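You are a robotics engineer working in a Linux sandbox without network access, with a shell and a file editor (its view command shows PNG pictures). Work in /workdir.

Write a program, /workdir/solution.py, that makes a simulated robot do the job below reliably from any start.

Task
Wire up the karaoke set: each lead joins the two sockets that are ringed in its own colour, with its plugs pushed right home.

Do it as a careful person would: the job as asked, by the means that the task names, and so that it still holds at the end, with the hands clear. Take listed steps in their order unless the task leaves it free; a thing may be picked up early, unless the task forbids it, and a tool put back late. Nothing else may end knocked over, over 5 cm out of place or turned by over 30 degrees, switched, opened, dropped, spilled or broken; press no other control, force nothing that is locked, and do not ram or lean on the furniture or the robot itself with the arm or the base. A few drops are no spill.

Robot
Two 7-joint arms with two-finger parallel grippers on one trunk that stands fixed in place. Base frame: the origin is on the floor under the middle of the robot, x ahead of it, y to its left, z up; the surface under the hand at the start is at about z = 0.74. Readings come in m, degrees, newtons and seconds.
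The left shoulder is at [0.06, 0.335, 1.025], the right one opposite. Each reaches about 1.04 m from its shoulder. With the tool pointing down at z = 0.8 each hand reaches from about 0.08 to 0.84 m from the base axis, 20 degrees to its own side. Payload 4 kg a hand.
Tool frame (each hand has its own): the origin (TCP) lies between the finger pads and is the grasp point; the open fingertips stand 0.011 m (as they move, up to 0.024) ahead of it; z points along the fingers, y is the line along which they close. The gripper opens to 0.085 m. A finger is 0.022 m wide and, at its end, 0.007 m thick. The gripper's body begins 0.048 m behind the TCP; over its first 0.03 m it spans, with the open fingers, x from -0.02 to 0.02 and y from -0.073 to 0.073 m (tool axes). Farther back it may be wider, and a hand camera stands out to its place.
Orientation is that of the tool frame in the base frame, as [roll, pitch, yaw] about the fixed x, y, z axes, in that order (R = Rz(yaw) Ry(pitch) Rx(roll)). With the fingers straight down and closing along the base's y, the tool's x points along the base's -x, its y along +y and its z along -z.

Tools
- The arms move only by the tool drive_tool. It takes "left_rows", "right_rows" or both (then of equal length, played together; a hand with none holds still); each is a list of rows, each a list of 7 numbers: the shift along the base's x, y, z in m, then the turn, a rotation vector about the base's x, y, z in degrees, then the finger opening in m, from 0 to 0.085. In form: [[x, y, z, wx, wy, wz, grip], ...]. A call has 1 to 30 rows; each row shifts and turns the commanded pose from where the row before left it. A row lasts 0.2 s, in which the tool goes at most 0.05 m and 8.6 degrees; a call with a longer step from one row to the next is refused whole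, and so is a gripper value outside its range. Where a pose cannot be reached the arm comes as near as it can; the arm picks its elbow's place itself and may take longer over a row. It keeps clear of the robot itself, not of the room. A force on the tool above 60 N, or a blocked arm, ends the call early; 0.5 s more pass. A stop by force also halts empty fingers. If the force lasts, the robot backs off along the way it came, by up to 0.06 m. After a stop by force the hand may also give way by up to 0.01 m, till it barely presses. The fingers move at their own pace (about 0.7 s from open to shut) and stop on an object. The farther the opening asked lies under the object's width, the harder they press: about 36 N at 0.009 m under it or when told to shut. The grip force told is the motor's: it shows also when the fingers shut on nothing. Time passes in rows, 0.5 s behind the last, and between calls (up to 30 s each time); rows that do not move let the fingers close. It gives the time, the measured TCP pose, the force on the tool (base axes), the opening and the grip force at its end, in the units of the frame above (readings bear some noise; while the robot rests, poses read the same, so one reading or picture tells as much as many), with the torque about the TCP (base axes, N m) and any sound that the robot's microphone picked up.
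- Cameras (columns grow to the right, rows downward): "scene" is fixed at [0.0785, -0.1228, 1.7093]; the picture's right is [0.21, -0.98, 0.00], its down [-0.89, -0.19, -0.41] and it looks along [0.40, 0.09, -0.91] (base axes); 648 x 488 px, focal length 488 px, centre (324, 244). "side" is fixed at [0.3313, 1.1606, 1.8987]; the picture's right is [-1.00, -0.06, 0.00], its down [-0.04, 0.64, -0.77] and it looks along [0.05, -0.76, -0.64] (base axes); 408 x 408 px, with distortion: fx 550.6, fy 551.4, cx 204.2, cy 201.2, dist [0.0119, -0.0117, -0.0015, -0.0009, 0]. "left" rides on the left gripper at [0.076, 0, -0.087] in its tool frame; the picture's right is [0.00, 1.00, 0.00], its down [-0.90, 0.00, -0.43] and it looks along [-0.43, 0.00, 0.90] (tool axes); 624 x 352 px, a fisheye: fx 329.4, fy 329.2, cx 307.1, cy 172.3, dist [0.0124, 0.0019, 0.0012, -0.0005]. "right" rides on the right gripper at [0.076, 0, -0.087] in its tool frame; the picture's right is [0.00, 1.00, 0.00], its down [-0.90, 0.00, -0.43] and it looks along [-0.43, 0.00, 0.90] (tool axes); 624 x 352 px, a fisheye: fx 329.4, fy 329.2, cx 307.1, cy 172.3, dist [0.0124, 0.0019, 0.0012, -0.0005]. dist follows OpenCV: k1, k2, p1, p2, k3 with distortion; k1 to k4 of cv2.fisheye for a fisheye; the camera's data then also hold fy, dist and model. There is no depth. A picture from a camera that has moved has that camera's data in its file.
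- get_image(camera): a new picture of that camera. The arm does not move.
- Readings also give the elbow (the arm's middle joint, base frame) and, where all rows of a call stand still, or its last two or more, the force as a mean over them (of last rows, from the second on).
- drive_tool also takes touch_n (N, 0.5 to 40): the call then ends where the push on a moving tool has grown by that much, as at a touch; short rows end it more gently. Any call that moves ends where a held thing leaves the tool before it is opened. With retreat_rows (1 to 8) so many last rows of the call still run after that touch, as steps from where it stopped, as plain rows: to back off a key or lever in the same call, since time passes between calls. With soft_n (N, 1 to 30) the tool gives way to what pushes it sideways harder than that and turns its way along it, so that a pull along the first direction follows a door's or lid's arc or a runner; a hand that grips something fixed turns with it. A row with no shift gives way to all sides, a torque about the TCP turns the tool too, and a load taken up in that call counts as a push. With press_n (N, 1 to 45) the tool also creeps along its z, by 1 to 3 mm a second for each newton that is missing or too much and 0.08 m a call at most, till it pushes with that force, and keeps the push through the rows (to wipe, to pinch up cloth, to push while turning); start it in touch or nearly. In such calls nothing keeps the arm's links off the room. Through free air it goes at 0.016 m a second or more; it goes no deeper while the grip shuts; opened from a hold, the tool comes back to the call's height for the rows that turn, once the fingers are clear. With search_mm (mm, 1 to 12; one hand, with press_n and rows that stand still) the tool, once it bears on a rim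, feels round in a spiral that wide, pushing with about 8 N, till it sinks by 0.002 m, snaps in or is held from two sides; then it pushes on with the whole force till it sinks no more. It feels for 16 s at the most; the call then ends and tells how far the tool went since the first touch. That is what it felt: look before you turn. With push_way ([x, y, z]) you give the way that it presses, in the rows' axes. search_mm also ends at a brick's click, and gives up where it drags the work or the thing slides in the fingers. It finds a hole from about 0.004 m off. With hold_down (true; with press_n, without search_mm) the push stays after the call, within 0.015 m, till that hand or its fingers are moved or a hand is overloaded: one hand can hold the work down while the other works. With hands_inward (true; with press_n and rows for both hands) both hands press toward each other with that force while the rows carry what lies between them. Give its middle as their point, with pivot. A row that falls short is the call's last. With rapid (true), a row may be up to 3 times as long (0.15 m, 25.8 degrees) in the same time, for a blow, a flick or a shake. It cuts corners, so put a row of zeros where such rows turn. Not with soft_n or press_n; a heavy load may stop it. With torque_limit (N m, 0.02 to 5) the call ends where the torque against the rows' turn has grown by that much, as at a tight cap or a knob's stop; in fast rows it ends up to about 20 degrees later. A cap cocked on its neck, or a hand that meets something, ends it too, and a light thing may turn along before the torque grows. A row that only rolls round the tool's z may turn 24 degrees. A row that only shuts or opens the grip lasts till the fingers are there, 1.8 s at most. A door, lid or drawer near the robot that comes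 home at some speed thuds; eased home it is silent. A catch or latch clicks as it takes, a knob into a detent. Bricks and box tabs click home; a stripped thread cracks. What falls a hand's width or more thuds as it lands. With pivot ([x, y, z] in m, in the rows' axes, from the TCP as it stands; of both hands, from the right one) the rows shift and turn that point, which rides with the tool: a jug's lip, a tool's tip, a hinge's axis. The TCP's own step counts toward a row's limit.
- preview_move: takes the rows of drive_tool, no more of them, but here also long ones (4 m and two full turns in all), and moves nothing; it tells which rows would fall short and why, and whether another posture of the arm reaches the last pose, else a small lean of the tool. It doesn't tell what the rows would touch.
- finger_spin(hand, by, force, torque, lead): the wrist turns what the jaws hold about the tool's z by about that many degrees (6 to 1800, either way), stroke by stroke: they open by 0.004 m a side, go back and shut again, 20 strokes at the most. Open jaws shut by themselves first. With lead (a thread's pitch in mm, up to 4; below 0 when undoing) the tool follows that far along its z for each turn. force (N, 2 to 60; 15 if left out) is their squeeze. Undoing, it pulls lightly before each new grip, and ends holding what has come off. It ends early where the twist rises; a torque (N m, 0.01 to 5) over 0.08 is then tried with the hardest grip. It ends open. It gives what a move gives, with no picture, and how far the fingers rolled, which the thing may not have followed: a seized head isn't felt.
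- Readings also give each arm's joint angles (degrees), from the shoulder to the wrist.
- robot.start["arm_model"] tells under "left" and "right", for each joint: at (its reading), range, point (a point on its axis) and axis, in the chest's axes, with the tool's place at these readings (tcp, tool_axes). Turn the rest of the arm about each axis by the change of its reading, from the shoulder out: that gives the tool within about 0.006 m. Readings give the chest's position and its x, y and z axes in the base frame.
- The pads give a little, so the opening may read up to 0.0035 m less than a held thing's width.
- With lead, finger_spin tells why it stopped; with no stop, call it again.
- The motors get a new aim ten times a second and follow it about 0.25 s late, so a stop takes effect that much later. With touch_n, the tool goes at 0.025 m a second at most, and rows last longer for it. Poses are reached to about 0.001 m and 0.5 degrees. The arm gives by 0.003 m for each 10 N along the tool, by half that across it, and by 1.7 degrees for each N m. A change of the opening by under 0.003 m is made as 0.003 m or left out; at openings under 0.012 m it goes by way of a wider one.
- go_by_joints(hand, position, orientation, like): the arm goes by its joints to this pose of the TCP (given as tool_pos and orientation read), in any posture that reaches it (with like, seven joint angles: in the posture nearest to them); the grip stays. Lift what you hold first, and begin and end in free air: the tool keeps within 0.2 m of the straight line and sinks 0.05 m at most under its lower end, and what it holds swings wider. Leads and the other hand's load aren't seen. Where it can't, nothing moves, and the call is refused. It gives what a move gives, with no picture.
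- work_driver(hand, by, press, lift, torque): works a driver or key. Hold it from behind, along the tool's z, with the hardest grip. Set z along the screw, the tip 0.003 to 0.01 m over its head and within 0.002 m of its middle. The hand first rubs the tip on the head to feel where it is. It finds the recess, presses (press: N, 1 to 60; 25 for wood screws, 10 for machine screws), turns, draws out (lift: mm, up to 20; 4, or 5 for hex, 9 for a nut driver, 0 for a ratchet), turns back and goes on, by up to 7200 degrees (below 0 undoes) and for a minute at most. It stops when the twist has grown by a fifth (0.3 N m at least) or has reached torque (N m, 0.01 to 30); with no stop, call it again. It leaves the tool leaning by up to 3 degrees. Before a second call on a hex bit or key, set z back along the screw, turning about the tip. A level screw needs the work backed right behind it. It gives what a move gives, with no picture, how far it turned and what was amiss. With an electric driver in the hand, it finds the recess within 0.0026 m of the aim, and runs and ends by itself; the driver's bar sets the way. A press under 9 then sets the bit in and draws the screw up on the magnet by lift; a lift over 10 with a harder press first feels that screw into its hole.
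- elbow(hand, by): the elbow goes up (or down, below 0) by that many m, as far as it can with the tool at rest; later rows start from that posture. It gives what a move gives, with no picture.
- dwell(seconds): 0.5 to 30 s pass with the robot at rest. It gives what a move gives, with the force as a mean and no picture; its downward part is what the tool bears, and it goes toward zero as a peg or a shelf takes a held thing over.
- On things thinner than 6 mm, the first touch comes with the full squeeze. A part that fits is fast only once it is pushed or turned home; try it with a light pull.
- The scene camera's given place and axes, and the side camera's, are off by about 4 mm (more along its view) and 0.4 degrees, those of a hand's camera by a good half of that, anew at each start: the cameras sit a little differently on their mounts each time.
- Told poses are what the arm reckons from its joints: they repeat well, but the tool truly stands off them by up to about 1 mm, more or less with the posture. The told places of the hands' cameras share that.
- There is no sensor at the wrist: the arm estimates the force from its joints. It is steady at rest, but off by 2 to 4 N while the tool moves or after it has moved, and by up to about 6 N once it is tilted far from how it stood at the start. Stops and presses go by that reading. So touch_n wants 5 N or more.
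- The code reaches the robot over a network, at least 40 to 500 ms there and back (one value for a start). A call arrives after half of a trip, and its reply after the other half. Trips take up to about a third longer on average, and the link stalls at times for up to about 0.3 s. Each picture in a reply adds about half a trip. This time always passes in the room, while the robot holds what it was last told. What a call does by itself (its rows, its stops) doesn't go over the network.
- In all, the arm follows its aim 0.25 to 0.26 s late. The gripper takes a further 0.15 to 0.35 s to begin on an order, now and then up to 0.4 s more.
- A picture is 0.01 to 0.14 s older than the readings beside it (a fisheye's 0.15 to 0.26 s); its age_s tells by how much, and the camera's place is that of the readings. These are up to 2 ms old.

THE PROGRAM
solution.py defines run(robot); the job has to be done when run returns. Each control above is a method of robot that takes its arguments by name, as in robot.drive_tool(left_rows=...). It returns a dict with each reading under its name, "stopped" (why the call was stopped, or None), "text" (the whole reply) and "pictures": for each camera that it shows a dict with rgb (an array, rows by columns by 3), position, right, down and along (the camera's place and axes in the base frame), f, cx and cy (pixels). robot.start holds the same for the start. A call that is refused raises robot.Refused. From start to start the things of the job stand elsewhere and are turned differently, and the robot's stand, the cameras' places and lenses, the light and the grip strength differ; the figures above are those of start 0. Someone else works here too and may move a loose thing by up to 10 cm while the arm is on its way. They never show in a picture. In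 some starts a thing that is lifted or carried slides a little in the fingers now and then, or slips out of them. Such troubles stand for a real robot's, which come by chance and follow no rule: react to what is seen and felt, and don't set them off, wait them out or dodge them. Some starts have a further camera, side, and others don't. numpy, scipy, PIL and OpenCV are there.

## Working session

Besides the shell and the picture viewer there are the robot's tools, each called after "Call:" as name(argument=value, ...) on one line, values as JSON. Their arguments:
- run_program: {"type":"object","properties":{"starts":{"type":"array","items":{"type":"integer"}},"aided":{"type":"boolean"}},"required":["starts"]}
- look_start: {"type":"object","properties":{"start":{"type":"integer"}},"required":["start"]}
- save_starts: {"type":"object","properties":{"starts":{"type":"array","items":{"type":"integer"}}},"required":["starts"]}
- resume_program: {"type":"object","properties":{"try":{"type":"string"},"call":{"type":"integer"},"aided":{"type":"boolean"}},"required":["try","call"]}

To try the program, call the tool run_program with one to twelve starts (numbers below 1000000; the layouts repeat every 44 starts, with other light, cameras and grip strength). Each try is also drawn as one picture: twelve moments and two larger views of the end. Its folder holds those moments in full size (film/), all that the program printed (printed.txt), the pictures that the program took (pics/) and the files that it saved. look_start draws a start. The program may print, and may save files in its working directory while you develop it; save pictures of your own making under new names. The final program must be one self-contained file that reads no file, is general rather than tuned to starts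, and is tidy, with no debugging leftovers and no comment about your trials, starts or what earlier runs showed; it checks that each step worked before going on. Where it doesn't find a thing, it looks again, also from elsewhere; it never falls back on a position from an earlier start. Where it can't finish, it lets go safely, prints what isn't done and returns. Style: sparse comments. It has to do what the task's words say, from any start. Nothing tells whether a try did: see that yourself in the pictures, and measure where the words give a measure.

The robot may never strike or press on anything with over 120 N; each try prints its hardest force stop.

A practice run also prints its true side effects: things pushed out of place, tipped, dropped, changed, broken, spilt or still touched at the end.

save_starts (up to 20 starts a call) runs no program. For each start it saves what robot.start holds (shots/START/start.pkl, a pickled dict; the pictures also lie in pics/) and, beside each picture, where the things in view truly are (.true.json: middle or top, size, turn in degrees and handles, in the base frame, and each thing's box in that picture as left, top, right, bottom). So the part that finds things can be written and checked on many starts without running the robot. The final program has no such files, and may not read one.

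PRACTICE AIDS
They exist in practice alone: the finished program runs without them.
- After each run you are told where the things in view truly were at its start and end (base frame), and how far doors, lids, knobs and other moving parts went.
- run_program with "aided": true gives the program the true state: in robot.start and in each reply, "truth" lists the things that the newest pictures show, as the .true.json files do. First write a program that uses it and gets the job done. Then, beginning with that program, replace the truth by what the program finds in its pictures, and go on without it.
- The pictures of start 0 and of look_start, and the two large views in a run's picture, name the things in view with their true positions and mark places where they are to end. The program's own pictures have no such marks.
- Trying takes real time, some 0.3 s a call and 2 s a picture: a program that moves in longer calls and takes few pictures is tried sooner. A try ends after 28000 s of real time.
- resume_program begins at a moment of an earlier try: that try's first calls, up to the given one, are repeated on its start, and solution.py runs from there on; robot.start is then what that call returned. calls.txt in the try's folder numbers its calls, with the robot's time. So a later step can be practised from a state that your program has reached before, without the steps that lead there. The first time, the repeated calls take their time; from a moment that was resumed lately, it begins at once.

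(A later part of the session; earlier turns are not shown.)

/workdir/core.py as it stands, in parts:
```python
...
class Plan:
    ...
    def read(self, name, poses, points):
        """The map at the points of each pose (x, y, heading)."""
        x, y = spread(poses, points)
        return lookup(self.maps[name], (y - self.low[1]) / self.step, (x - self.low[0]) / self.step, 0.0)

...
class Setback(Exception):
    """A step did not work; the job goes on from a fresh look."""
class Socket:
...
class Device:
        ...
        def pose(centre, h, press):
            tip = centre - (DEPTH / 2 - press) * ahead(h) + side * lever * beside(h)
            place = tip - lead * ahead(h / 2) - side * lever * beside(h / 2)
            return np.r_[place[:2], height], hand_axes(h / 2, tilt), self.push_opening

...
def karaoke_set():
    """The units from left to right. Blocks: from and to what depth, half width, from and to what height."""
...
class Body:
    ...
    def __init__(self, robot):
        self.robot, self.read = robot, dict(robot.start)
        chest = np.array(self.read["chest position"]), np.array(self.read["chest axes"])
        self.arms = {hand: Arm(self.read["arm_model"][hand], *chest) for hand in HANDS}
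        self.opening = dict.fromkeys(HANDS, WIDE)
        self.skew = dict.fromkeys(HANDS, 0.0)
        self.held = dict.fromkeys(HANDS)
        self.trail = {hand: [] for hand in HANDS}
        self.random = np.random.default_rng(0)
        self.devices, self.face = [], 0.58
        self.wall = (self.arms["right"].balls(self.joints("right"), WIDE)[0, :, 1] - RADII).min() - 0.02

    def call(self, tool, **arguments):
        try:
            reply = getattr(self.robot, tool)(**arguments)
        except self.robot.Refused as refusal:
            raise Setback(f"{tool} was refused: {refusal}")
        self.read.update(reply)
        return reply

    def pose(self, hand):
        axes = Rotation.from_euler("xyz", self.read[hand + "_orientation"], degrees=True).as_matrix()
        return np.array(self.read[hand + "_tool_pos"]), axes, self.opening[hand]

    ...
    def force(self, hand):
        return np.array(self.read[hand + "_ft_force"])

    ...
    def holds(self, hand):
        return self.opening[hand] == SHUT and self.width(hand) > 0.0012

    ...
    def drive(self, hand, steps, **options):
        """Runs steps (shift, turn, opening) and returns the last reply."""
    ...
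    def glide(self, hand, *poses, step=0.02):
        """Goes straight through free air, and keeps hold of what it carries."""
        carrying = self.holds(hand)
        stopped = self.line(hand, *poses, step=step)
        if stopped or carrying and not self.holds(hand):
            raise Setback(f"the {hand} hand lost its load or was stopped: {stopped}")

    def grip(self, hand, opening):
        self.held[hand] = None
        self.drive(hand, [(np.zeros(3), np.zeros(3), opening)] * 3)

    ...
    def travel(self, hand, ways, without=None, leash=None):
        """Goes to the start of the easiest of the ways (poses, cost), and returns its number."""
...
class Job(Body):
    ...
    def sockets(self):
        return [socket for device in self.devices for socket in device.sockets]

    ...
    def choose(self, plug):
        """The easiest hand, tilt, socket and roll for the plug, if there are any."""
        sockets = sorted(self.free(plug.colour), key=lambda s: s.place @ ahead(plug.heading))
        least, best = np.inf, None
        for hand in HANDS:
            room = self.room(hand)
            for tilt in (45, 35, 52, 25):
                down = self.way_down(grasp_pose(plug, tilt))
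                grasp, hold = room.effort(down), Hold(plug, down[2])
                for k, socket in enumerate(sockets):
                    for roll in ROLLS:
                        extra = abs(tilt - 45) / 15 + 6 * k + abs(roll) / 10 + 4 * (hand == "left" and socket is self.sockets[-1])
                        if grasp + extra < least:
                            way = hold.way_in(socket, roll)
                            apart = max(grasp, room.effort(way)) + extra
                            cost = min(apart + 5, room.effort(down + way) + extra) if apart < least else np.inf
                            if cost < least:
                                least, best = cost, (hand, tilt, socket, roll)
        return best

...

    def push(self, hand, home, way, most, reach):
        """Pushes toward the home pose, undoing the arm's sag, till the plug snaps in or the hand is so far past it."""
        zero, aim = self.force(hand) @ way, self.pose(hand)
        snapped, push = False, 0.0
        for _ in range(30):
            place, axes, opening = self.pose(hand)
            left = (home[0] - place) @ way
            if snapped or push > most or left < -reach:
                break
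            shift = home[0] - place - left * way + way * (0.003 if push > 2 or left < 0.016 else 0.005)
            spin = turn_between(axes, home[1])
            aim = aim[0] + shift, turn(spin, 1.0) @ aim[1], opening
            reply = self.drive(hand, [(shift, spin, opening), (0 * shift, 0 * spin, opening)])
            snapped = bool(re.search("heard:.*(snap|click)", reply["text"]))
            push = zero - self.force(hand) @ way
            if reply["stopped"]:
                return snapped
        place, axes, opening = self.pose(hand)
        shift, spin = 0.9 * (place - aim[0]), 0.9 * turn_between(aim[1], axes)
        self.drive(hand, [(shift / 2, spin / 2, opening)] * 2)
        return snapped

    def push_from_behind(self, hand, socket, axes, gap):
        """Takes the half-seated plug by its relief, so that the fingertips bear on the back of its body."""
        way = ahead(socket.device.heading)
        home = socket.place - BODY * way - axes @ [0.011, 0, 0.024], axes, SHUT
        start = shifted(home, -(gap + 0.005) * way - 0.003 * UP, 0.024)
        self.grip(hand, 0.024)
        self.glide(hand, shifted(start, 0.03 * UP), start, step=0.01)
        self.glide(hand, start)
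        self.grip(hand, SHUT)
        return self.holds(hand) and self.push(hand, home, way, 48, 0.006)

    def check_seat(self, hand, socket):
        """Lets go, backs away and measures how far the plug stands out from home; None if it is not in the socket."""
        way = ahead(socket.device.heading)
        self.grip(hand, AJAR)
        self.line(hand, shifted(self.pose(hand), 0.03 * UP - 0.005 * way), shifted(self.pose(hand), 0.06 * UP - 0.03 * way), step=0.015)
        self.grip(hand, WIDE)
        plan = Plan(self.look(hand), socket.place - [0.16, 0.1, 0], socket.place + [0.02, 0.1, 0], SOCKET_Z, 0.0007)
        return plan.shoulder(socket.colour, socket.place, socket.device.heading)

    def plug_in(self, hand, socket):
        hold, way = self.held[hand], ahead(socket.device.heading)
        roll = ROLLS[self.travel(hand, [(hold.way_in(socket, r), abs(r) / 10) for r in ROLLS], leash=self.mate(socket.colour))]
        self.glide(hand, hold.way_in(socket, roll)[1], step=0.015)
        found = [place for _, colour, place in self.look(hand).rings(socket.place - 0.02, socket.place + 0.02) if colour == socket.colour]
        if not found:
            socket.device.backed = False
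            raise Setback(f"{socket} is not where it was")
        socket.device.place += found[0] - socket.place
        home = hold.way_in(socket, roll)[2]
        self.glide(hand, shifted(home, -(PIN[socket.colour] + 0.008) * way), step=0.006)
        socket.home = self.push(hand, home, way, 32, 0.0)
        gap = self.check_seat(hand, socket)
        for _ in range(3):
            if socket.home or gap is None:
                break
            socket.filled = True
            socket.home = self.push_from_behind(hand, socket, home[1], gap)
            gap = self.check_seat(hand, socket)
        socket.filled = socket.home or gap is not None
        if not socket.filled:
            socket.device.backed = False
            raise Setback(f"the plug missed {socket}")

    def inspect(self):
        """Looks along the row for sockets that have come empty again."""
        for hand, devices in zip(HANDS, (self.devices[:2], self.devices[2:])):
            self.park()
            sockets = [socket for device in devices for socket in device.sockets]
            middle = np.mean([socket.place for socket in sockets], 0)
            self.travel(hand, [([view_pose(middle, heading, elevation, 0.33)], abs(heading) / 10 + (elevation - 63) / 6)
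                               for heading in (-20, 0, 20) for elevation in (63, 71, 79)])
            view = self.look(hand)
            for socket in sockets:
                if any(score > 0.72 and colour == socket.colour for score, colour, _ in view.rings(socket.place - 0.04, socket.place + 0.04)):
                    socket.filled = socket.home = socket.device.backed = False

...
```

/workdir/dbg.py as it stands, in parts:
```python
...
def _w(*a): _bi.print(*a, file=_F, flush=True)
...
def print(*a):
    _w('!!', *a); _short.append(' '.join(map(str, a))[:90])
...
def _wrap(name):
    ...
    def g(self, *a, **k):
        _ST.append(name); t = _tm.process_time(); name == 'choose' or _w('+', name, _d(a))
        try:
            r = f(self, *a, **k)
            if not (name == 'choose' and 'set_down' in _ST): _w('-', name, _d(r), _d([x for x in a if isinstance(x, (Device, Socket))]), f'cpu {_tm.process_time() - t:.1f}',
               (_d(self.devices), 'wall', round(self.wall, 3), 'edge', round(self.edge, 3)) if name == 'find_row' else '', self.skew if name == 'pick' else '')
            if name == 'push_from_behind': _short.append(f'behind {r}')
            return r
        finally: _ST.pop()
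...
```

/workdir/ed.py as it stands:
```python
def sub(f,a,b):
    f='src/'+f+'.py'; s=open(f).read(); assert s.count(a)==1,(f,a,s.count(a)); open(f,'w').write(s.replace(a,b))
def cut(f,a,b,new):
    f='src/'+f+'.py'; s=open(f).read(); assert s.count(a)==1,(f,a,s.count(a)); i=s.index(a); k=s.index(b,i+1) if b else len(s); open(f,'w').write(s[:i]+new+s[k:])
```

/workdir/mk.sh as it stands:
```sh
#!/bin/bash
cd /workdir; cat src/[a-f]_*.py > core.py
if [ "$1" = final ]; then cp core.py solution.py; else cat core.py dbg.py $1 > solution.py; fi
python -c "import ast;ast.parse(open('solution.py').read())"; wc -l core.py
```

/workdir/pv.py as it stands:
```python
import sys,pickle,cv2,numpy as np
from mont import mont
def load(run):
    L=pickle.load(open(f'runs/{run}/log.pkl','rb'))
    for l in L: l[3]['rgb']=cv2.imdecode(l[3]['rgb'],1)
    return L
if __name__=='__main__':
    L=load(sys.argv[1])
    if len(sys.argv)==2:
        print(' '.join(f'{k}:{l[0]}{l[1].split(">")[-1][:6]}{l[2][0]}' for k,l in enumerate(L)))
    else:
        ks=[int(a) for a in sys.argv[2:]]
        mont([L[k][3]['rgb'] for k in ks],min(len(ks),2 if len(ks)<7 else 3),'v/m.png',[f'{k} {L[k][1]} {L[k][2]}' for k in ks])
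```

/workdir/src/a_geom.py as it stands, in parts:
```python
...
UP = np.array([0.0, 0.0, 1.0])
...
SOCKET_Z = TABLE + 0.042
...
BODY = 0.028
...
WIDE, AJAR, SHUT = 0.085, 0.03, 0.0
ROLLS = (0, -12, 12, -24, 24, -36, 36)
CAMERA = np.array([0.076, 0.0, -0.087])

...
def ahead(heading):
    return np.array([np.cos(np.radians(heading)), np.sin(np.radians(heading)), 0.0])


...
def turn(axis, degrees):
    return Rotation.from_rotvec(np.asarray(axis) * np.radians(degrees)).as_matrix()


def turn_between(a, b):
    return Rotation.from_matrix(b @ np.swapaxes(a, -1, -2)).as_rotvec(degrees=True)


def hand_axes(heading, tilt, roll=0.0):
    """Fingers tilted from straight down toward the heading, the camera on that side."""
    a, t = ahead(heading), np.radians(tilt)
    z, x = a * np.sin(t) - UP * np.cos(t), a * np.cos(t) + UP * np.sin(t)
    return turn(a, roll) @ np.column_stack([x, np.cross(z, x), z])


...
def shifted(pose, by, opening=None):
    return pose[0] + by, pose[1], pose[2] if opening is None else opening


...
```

```bash
cd /workdir && cat > pl2.py <<'E'
import re,sys
for r in sys.argv[1:]:
    L=open(f'runs/{r}/log.txt').read().split('\n'); out=None
    for l in L:
        if l.startswith('+ plug_in'): name=l[10:32]
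        m=re.match(r'\d+ plug_in(\S*) . dr t \S+ \[(\S+), (\S+), (\S+)\] \[(\S+), (\S+), (\S+)\].* F \[(\S+), (\S+), (\S+)\] g (\S+)',l)
        if l.startswith('+ push '): out=[]; z=[float(x) for x in last.groups()[7:10]]
        if m: last=m
        if m and m.group(1).endswith('push'):
            f=[float(x)-y for x,y in zip(m.groups()[7:10],z)]
            out.append(f'{-f[0]:.0f}/{f[1]:.0f}/{f[2]:.0f}{"*" if "heard" in l else ""}'); stage=2 if 'behind' in m.group(1) else 1; g=m.group(11); t=m.group(6); ro=m.group(5)
        if l.startswith('- push '): print(r[4:],name,stage,'t',t,'g',g,' '.join(out[-5:-1]), l.split()[2])
E
python pl2.py 021_start6 021_start4 021_start5 021_start8 021_start9 021_start11 021_start12 021_start13
```

```text
start6 [right <blue@microphon 1 t -35.2 g 0.0148 23/2/5 27/3/4 21/2/2 22/3/1* True
start6 [right <blue@speaker [ 1 t -22.8 g 0.0148 13/-2/0 13/-1/-2 10/-1/-3 11/-1/-2* True
start6 [left <red@speaker [0. 1 t -44.9 g 0.0127 17/6/2 21/8/1 22/8/-1 22/7/-2 False
start6 [left <red@speaker [0. 2 t -45.0 g 0.0069 12/1/-1 16/1/-1 19/0/-0 18/-0/0* True
start6 [right <red@player [0. 1 t -35.0 g 0.0127 8/0/1 12/0/2 16/-1/3 16/-0/1* True
start6 [left <white@player [0 1 t -51.3 g 0.0127 14/1/1 19/2/2 21/2/1 20/3/-2 False
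start6 [left <white@player [0 2 t -52.1 g 0.0071 14/2/-2 18/0/-1 22/-0/1 20/-2/-0* True
start6 [left <white@speaker [ 1 t -44.9 g 0.0127 2/4/2 5/5/3 9/5/4 10/6/4* True
start6 [left <yellow@screen [ 1 t -24.8 g 0.0127 15/2/1 19/3/0 22/4/-0 18/5/-6 False
start6 [left <yellow@screen [ 2 t -24.1 g 0.0036 30/-2/15 31/-2/17 33/-0/21 34/-1/23 False
start6 [left <yellow@screen [ 2 t -24.0 g 0.0041 29/-2/7 29/-2/8 31/-2/11 31/-1/12 False
start6 [left <yellow@screen [ 2 t -24.4 g 0.0041 31/-2/16 32/-0/18 34/0/21 36/1/24 False
start6 [left <yellow@player [ 1 t -34.8 g 0.0127 6/1/3 8/2/3 9/3/5 12/4/4* True
start4 [right <blue@microphon 1 t -34.8 g 0.0148 16/-2/5 21/-2/6 14/-4/3 13/-4/1 False
start4 [right <blue@microphon 2 t -34.1 g 0.0073 27/-4/-6 29/-3/-6 30/-2/-4 32/-1/-4 False
start4 [right <blue@microphon 2 t -34.2 g 0.0068 28/-5/-6 28/-2/-4 30/-1/-5 32/0/-5 False
start4 [right <blue@microphon 2 t -34.3 g 0.0073 31/-2/-4 31/-1/-5 33/-0/-4 34/-0/-5 False
start4 [right <blue@speaker [ 1 t -31.6 g 0.0148 22/-5/3 26/-7/4 29/-6/6 18/-7/1 False
start4 [right <blue@speaker [ 2 t -31.4 g 0.0068 10/-1/-1 14/-0/-3 17/0/-4 21/0/-5* True
start4 [right <red@player [0. 1 t -34.9 g 0.0127 14/-4/2 20/-4/3 23/-4/1 19/-4/-1* True
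start4 [right <red@speaker [0 1 t -45.4 g 0.0127 16/-5/4 20/-6/4 23/-6/2 24/-6/-1 False
start4 [right <red@speaker [0 2 t -45.1 g 0.0068 8/0/-2 13/1/-1 17/-0/-1 18/0/-1* True
start4 [left <white@player [0 1 t -43.3 g 0.0127 7/0/4 10/-0/2 11/1/1 12/-0/-2* True
start4 [left <white@speaker [ 1 t -45.4 g 0.0127 15/3/4 19/4/1 20/3/1 16/3/-2* True
start4 [left <yellow@screen [ 1 t -44.5 g 0.0127 10/1/2 14/1/2 18/1/2 15/2/0* True
start4 [left <yellow@player [ 1 t -51.8 g 0.0127 14/3/1 18/2/2 21/2/0 19/0/-1* True
start5 [right <blue@microphon 1 t -43.8 g 0.0147 9/2/4 10/2/4 11/2/3 10/1/2* True
start5 [right <blue@speaker [ 1 t -44.7 g 0.0147 16/-1/5 20/-1/8 18/-1/5 15/-2/3 False
start5 [right <blue@speaker [ 2 t -44.5 g 0.0059 10/1/-5 14/-1/-5 19/-1/-6 22/2/-5* True
start5 [right <red@player [0. 1 t -24.8 g 0.0128 7/-3/-4 11/-2/-2 10/-4/-2 10/-3/-3* True
start5 [left <red@speaker [0. 1 t -51.8 g 0.0128 24/5/4 26/4/2 28/4/1 22/1/-3* True
start5 [left <white@player [0 1 t -44.9 g 0.0128 7/0/3 10/1/4 14/1/4 12/1/2* True
start5 [left <white@speaker [ 1 t -44.9 g 0.0128 4/1/-1 5/0/-1 8/1/0 8/2/0* True
start5 [left <yellow@screen [ 1 t -44.9 g 0.0128 12/1/1 15/0/0 20/0/1 16/1/-1* True
start5 [left <yellow@player [ 1 t -45.1 g 0.0128 7/0/1 8/0/0 11/-1/2 12/0/1* True
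start8 [right <blue@microphon 1 t -23.0 g 0.0148 17/-1/1 16/-3/-0 15/-3/-1 14/-5/-2* True
start8 [right <blue@speaker [ 1 t -22.4 g 0.0148 18/-3/4 16/-4/5 16/-3/3 14/-2/2* True
start8 [right <red@player [0. 1 t -35.1 g 0.0127 15/-1/3 19/-1/0 23/-0/-1 21/-1/0* True
start8 [right <red@speaker [0 1 t -45.2 g 0.0127 9/1/1 13/-1/2 15/2/2 15/1/4* True
start8 [left <white@player [0 1 t -44.7 g 0.0127 8/1/-0 14/3/0 16/4/0 14/2/-0* True
start8 [left <white@speaker [ 1 t -44.4 g 0.0127 13/3/1 17/3/1 20/4/2 18/3/1* True
start8 [left <yellow@screen [ 1 t -44.9 g 0.0127 6/-1/1 9/-2/2 12/-2/1 10/-2/2* True
start8 [left <yellow@player [ 1 t -44.7 g 0.0127 8/1/-3 11/1/-4 14/3/-3 14/2/-4* True
start9 [right <blue@microphon 1 t -35.3 g 0.0148 20/2/5 24/3/5 28/2/7 17/2/1* True
start9 [right <blue@speaker [ 1 t -31.3 g 0.0148 12/-2/4 18/-3/5 13/-3/2 14/-3/3 False
start9 [right <blue@speaker [ 2 t -31.8 g 0.0067 4/0/-1 7/0/-5 12/-0/-4 15/0/-5* True
start9 [right <red@speaker [0 1 t -51.9 g 0.0129 7/1/0 11/1/1 16/1/2 15/1/2* True
start9 [right <red@player [0. 1 t -51.8 g 0.0129 11/-3/3 13/-2/2 17/-2/2 17/-1/0 False
start9 [right <red@player [0. 2 t -52.0 g 0.0064 4/-0/-3 9/-0/-2 13/-1/-1* True
start9 [left <white@player [0 1 t -25.0 g 0.0129 17/-2/4 20/-2/2 22/-3/1 20/-2/-2* True
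start9 [right <white@speaker  1 t -45.0 g 0.0129 14/-3/3 17/-2/2 20/-2/-0 17/-2/1* True
start9 [left <yellow@screen [ 1 t -45.0 g 0.0129 3/1/-2 7/1/-0 8/1/-2 9/-0/-1* True
start9 [left <yellow@player [ 1 t -51.9 g 0.0129 12/-2/0 14/-2/1 14/-3/1 18/-4/-0* True
start11 [right <blue@microphon 1 t -35.2 g 0.0149 21/0/8 21/-1/8 20/-1/7 18/-0/4* True
start11 [right <blue@speaker [ 1 t -44.5 g 0.0149 19/-4/-0 24/-4/2 19/-6/1 17/-7/2 False
start11 [right <blue@speaker [ 2 t -44.5 g 0.0072 4/-0/-1 10/-1/-2 14/-1/-2* True
start11 [right <red@speaker [0 1 t -44.8 g 0.0128 6/1/3 9/-1/5 13/-1/6 11/-2/5* True
start11 [right <red@player [0. 1 t -51.1 g 0.0128 24/-4/4 30/-4/4 32/-3/4 35/-2/5 False
start11 [right <red@player [0. 2 t -51.5 g 0.0072 11/-3/-1 14/-3/-2 20/-2/-2 18/-2/-1* True
start11 [left <white@player [0 1 t -45.1 g 0.0128 21/6/3 25/7/2 27/7/-1 24/6/-4* True
start11 [left <white@speaker [ 1 t -44.8 g 0.0128 4/1/-2 6/2/-2 10/5/1 10/4/0* True
start11 [left <yellow@screen [ 1 t -45.0 g 0.0128 8/3/3 10/3/3 15/3/4 13/2/3* True
start11 [left <yellow@player [ 1 t -51.7 g 0.0128 7/-0/1 9/0/0 10/-2/1 12/-0/1* True
start12 [right <blue@speaker [ 1 t -22.5 g 0.0148 27/-4/7 30/-4/7 21/-4/3 20/-3/2* True
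start12 [right <blue@microphon 1 t -34.7 g 0.0148 22/0/2 24/0/2 29/0/3 17/-2/-3* True
start12 [right <red@speaker [0 1 t -44.9 g 0.0128 6/2/4 10/3/7 10/3/6 13/3/6* True
start12 [right <red@player [0. 1 t -43.3 g 0.0128 17/-3/3 19/-3/2 24/-3/1 20/-2/-1* True
start12 [left <white@player [0 1 t -44.7 g 0.0128 13/4/5 16/4/3 19/5/3 18/4/2* True
start12 [left <white@speaker [ 1 t -44.5 g 0.0128 3/1/0 5/1/1 8/2/2 8/2/2* True
start12 [left <yellow@screen [ 1 t -44.8 g 0.0128 4/2/1 8/2/2 10/2/4 11/1/5* True
start12 [left <yellow@player [ 1 t -51.8 g 0.0128 8/2/4 12/3/5 15/1/4 15/-1/3* True
start13 [right <blue@microphon 1 t -34.2 g 0.0148 12/2/1 12/1/1 10/1/1 10/0/0* True
start13 [right <blue@speaker [ 1 t -31.7 g 0.0148 12/0/5 14/-0/4 14/0/5 13/-0/2* True
start13 [right <red@speaker [0 1 t -45.1 g 0.0128 2/0/0 7/-1/1 10/-1/2 10/-1/3* True
start13 [right <red@player [0. 1 t -44.2 g 0.0128 12/-2/3 17/-2/3 18/-2/2 20/-3/1* True
start13 [left <white@player [0 1 t -44.6 g 0.0128 5/3/4 7/4/7 9/5/6 10/4/6* True
start13 [left <white@speaker [ 1 t -44.9 g 0.0128 4/2/3 7/5/4 9/5/4 8/4/3* True
start13 [left <yellow@screen [ 1 t -44.8 g 0.0128 8/1/3 11/3/5 15/3/6 13/2/5* True
start13 [left <yellow@player [ 1 t -51.8 g 0.0128 4/-2/0 6/-2/0 10/-2/1 11/-1/1 False
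start13 [left <yellow@player [ 2 t -51.1 g 0.0064 6/1/-2* True
```

```bash
cd /workdir && cat ed.py; grep -n "^31[5-9]\|^ *31[5-9]" runs/021_start6/calls.txt | cut -c1-200; grep -n "find_row\b" runs/021_start6/log.txt | tail -1; grep "^- back_up\|^- find_row" runs/021_start6/log.txt | cut -c1-300; ls t*.py; cat t10.py | head -30
```

```text
def sub(f,a,b):
    f='src/'+f+'.py'; s=open(f).read(); assert s.count(a)==1,(f,a,s.count(a)); open(f,'w').write(s.replace(a,b))
def cut(f,a,b,new):
    f='src/'+f+'.py'; s=open(f).read(); assert s.count(a)==1,(f,a,s.count(a)); i=s.index(a); k=s.index(b,i+1) if b else len(s); open(f,'w').write(s[:i]+new+s[k:])
315:315 610.3 s drive_tool
316:316 612.5 s drive_tool
317:317 612.8 s get_image
318:318 615.1 s drive_tool
319:319 617.4 s drive_tool
6:- find_row None [] cpu 2.6 ('[<screen [0.5923, 0.1944] h4.1> <player [0.6116, 0.0008] h-0.3> <speaker [0.6082, -0.1937] h-0.0> <microphone [0.6025, -0.3424] h-13.8>]', 'wall', np.float64(-0.49), 'edge', 0.15) 
- find_row None [] cpu 2.6 ('[<screen [0.5923, 0.1944] h4.1> <player [0.6116, 0.0008] h-0.3> <speaker [0.6082, -0.1937] h-0.0> <microphone [0.6025, -0.3424] h-13.8>]', 'wall', np.float64(-0.49), 'edge', 0.15) 
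- back_up None [<screen [0.6131, 0.1997] h0.0>] cpu 0.8  
- back_up None [<microphone [0.6099, -0.3727] h0.0>] cpu 0.8  
- back_up None [<speaker [0.6096, -0.1946] h0.0>] cpu 0.7  
t1.py
t10.py
t2.py
t3.py
t4.py
t5.py
t6.py
t7.py
t8.py
t9.py
top.py
tp.py
tpv.py
tv.py
from off import *
import pv,sys
for r in sys.argv[1:]:
    L=pv.load(r)
    for k,l in enumerate(L):
        if 'survey' in l[1] and k<60 or 'find_again' in l[1]:
            v=View(l[3]); e=v.eye
            if 'survey' in l[1]: plan=Plan(v,(e[0]-.12,e[1]-.35),(e[0]+.25,e[1]+.35),TABLE+.007)
            else: plan=Plan(v,e-.15,e+.15,TABLE+.007,.0007)
            print(r,k,l[1][-6:],' '.join(f'{p.colour[0]}{p.middle[1]:.2f}:{p.score:.2f}/{plan.clutter(p.colour,p.pose,RADIUS[p.colour]):.2f}' for p in plan.plugs()))
```

```bash
cd /workdir && cp -r src src_021 && python - <<'E'
from ed import *
sub('e_bot','''        self.read.update(reply)
''','''        self.read.update(reply)
        self.snapped |= bool(re.search("heard:.*(snap|click)", reply["text"]))
''')
sub('e_bot','''        self.devices, self.face = [], 0.58
''','''        self.devices, self.face, self.snapped = [], 0.58, False
''')
cut('f_job','    def push(self, hand, home','    def check_seat','''    def push(self, hand, home, way, most, reach):
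        """Pushes toward the home pose, undoing the arm's sag, till the plug snaps in or the hand is so far past it."""
        zero, aim = self.force(hand), self.pose(hand)
        for _ in range(30):
            place, axes, opening = self.pose(hand)
            felt = self.force(hand) - zero
            left, push = (home[0] - place) @ way, -felt @ way
            if self.snapped or push > most or left < -reach:
                break
            aside = felt + push * way
            shift = home[0] - place - left * way + 0.0003 * (aside - np.clip(aside, -4, 4))
            shift += way * (0.003 if push > 2 or left < 0.016 else 0.005)
            spin = turn_between(axes, home[1])
            aim = aim[0] + shift, turn(spin, 1.0) @ aim[1], opening
            if self.drive(hand, [(shift, spin, opening), (0 * shift, 0 * spin, opening)])["stopped"]:
                return
        place, axes, opening = self.pose(hand)
        shift, spin = 0.9 * (place - aim[0]), 0.9 * turn_between(aim[1], axes)
        self.drive(hand, [(shift / 2, spin / 2, opening)] * 2)

    def push_from_behind(self, hand, socket, gap, low):
        """Takes the half-seated plug by its relief, so that the fingertips bear on the back of its body."""
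        way, ways = ahead(socket.device.heading), []
        for tilt in TILTS:
            for roll in ROLLS:
                axes = hand_axes(socket.device.heading, tilt, roll)
                home = socket.place - BODY * way - axes @ [0.011, 0, 0.024] - (low + max(45 - tilt, 0) / 12000) * UP, axes, SHUT
                start = shifted(home, -(gap + 0.005) * way - 0.003 * UP, 0.024)
                ways.append(([shifted(start, 0.05 * UP), start, home], abs(tilt - 45) / 5 + abs(roll) / 10))
        _, start, home = ways[self.travel(hand, ways)][0]
        self.glide(hand, start, step=0.01)
        self.glide(hand, start)
        self.grip(hand, SHUT)
        if self.holds(hand):
            self.push(hand, home, way, 48, 0.006)

''')
cut('f_job','        socket.home = self.push(hand, home, way, 32, 0.0)','    def inspect','''        self.snapped = False
        self.push(hand, home, way, 32, 0.001)
        self.press_home(hand, socket)

    def press_home(self, hand, socket):
        """Checks the plug in the socket, and pushes it again as long as it has not snapped in."""
        gap = self.check_seat(hand, socket)
        socket.filled = False
        try:
            for low in (0.0, 0.0015, -0.001, 0.0025):
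                if not self.snapped and gap is not None:
                    self.push_from_behind(hand, socket, gap, low)
                    gap = self.check_seat(hand, socket)
        finally:
            socket.home, socket.filled = self.snapped, self.snapped or gap is not None
        if not socket.filled:
            socket.device.backed = False
            raise Setback(f"the plug missed {socket}")

''')
sub('f_job','for tilt in (45, 35, 52, 25):','for tilt in TILTS:')
sub('a_geom','ROLLS = (0, -12, 12, -24, 24, -36, 36)\n','TILTS = (45, 35, 52, 25)\nROLLS = (0, -12, 12, -24, 24, -36, 36)\n')
E
sed -i "s/if name == 'push_from_behind': _short.append(f'behind {r}')/if name == 'push_from_behind': _short.append(f'behind {self.snapped}')/; s/_w('-', name, _d(r),/_w('-', name, _d(self.snapped if name.startswith('push') else r),/" dbg.py
cat > h1.py <<'E'

def _run(robot):
    j = Job(robot)
    j.devices = karaoke_set(); j.face = 0.611; j.wall = -0.49; j.middle = 0
    for d, y, cs in zip(j.devices, (0.1986, 0.0, -0.195, -0.373), (['yellow'], ['yellow', 'white', 'red'], ['white', 'red', 'blue'], ['blue'])):
        d.place = np.array([0.6116, y, SOCKET_Z]); d.sockets = [Socket(d, c, o) for c, o in zip(cs, d.offsets)]
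    for s in j.sockets[2:]: s.filled = True
    _ST.append('plug_in'); _w('+ plug_in [left <yellow@screen [0.6116, 0.1686]>]')
    j.push_from_behind('left', j.sockets[0], 0.001, 0.0)
    j.press_home('left', j.sockets[0])
    _w('- plug_in')
E
./mk.sh h1.py
```

```text
1325 core.py
```

Call:
resume_program(try="021_start6", call=317, aided=true)

```text
start 6: the program ran to its end; ended at 636 s after 14 calls; force stops 0; side effects: none; picture: runs/022_start6/film.png
truly, at the start (base frame, m): yellow lead middle [0.535, 0.162, 0.743]; yellow plug middle [0.502, 0.025, 0.746], turned -2.0 degrees; yellow plug middle [0.557, 0.023, 0.746], turned -2.0 degrees; white lead middle [0.368, 0.157, 0.743]; white plug middle [0.382, 0.018, 0.746], turned 17.0 degrees; white plug middle [0.434, 0.034, 0.746], turned 17.0 degrees; red lead middle [0.316, -0.26, 0.741]; red plug middle [0.354, -0.125, 0.746], turned -27.0 degrees; red plug middle [0.403, -0.15, 0.746], turned -27.0 degrees; blue lead middle [0.533, -0.288, 0.743]; blue plug middle [0.52, -0.138, 0.747], turned -5.0 degrees; blue plug middle [0.574, -0.144, 0.747], turned -5.0 degrees; small screen middle [0.664, 0.2, 0.853], turned -85.0 degrees; powered speaker middle [0.685, -0.195, 0.865], turned -90.0 degrees; disc player middle [0.685, 0.0, 0.777], turned -90.0 degrees; desk microphone middle [0.677, -0.361, 0.876], turned -105.0 degrees
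truly, at the end (base frame, m): yellow lead middle [0.516, 0.242, 0.75]; yellow plug middle [0.515, 0.101, 0.747], turned 2.0 degrees; yellow plug middle [0.596, 0.169, 0.782], turned 90.0 degrees; white lead middle [0.463, -0.067, 0.76]; white plug middle [0.596, -0.143, 0.782], turned 91.0 degrees; white plug middle [0.597, 0.0, 0.782], turned 89.0 degrees; red lead middle [0.475, -0.131, 0.759]; red plug middle [0.597, -0.195, 0.782], turned -90.0 degrees; red plug middle [0.596, -0.056, 0.782], turned -89.0 degrees; blue lead middle [0.475, -0.318, 0.759]; blue plug middle [0.606, -0.374, 0.782], turned -90.0 degrees; blue plug middle [0.607, -0.247, 0.782], turned -90.0 degrees; small screen middle [0.686, 0.199, 0.853], turned -90.0 degrees; disc player middle [0.686, 0.0, 0.777], turned -90.0 degrees; powered speaker middle [0.686, -0.195, 0.865], turned -90.0 degrees; desk microphone middle [0.686, -0.374, 0.876], turned -90.0 degrees
behind True cpu 1
```

```bash
cd /workdir && ./mk.sh && python pl2.py 022_start6 && grep -c "press_home" solution.py
```

```text
1325 core.py
start6 [left <yellow@screen [ 2 t -44.5 g 0.0071 4/-0/-2 10/1/-2 15/0/1 17/1/0* True
2
```

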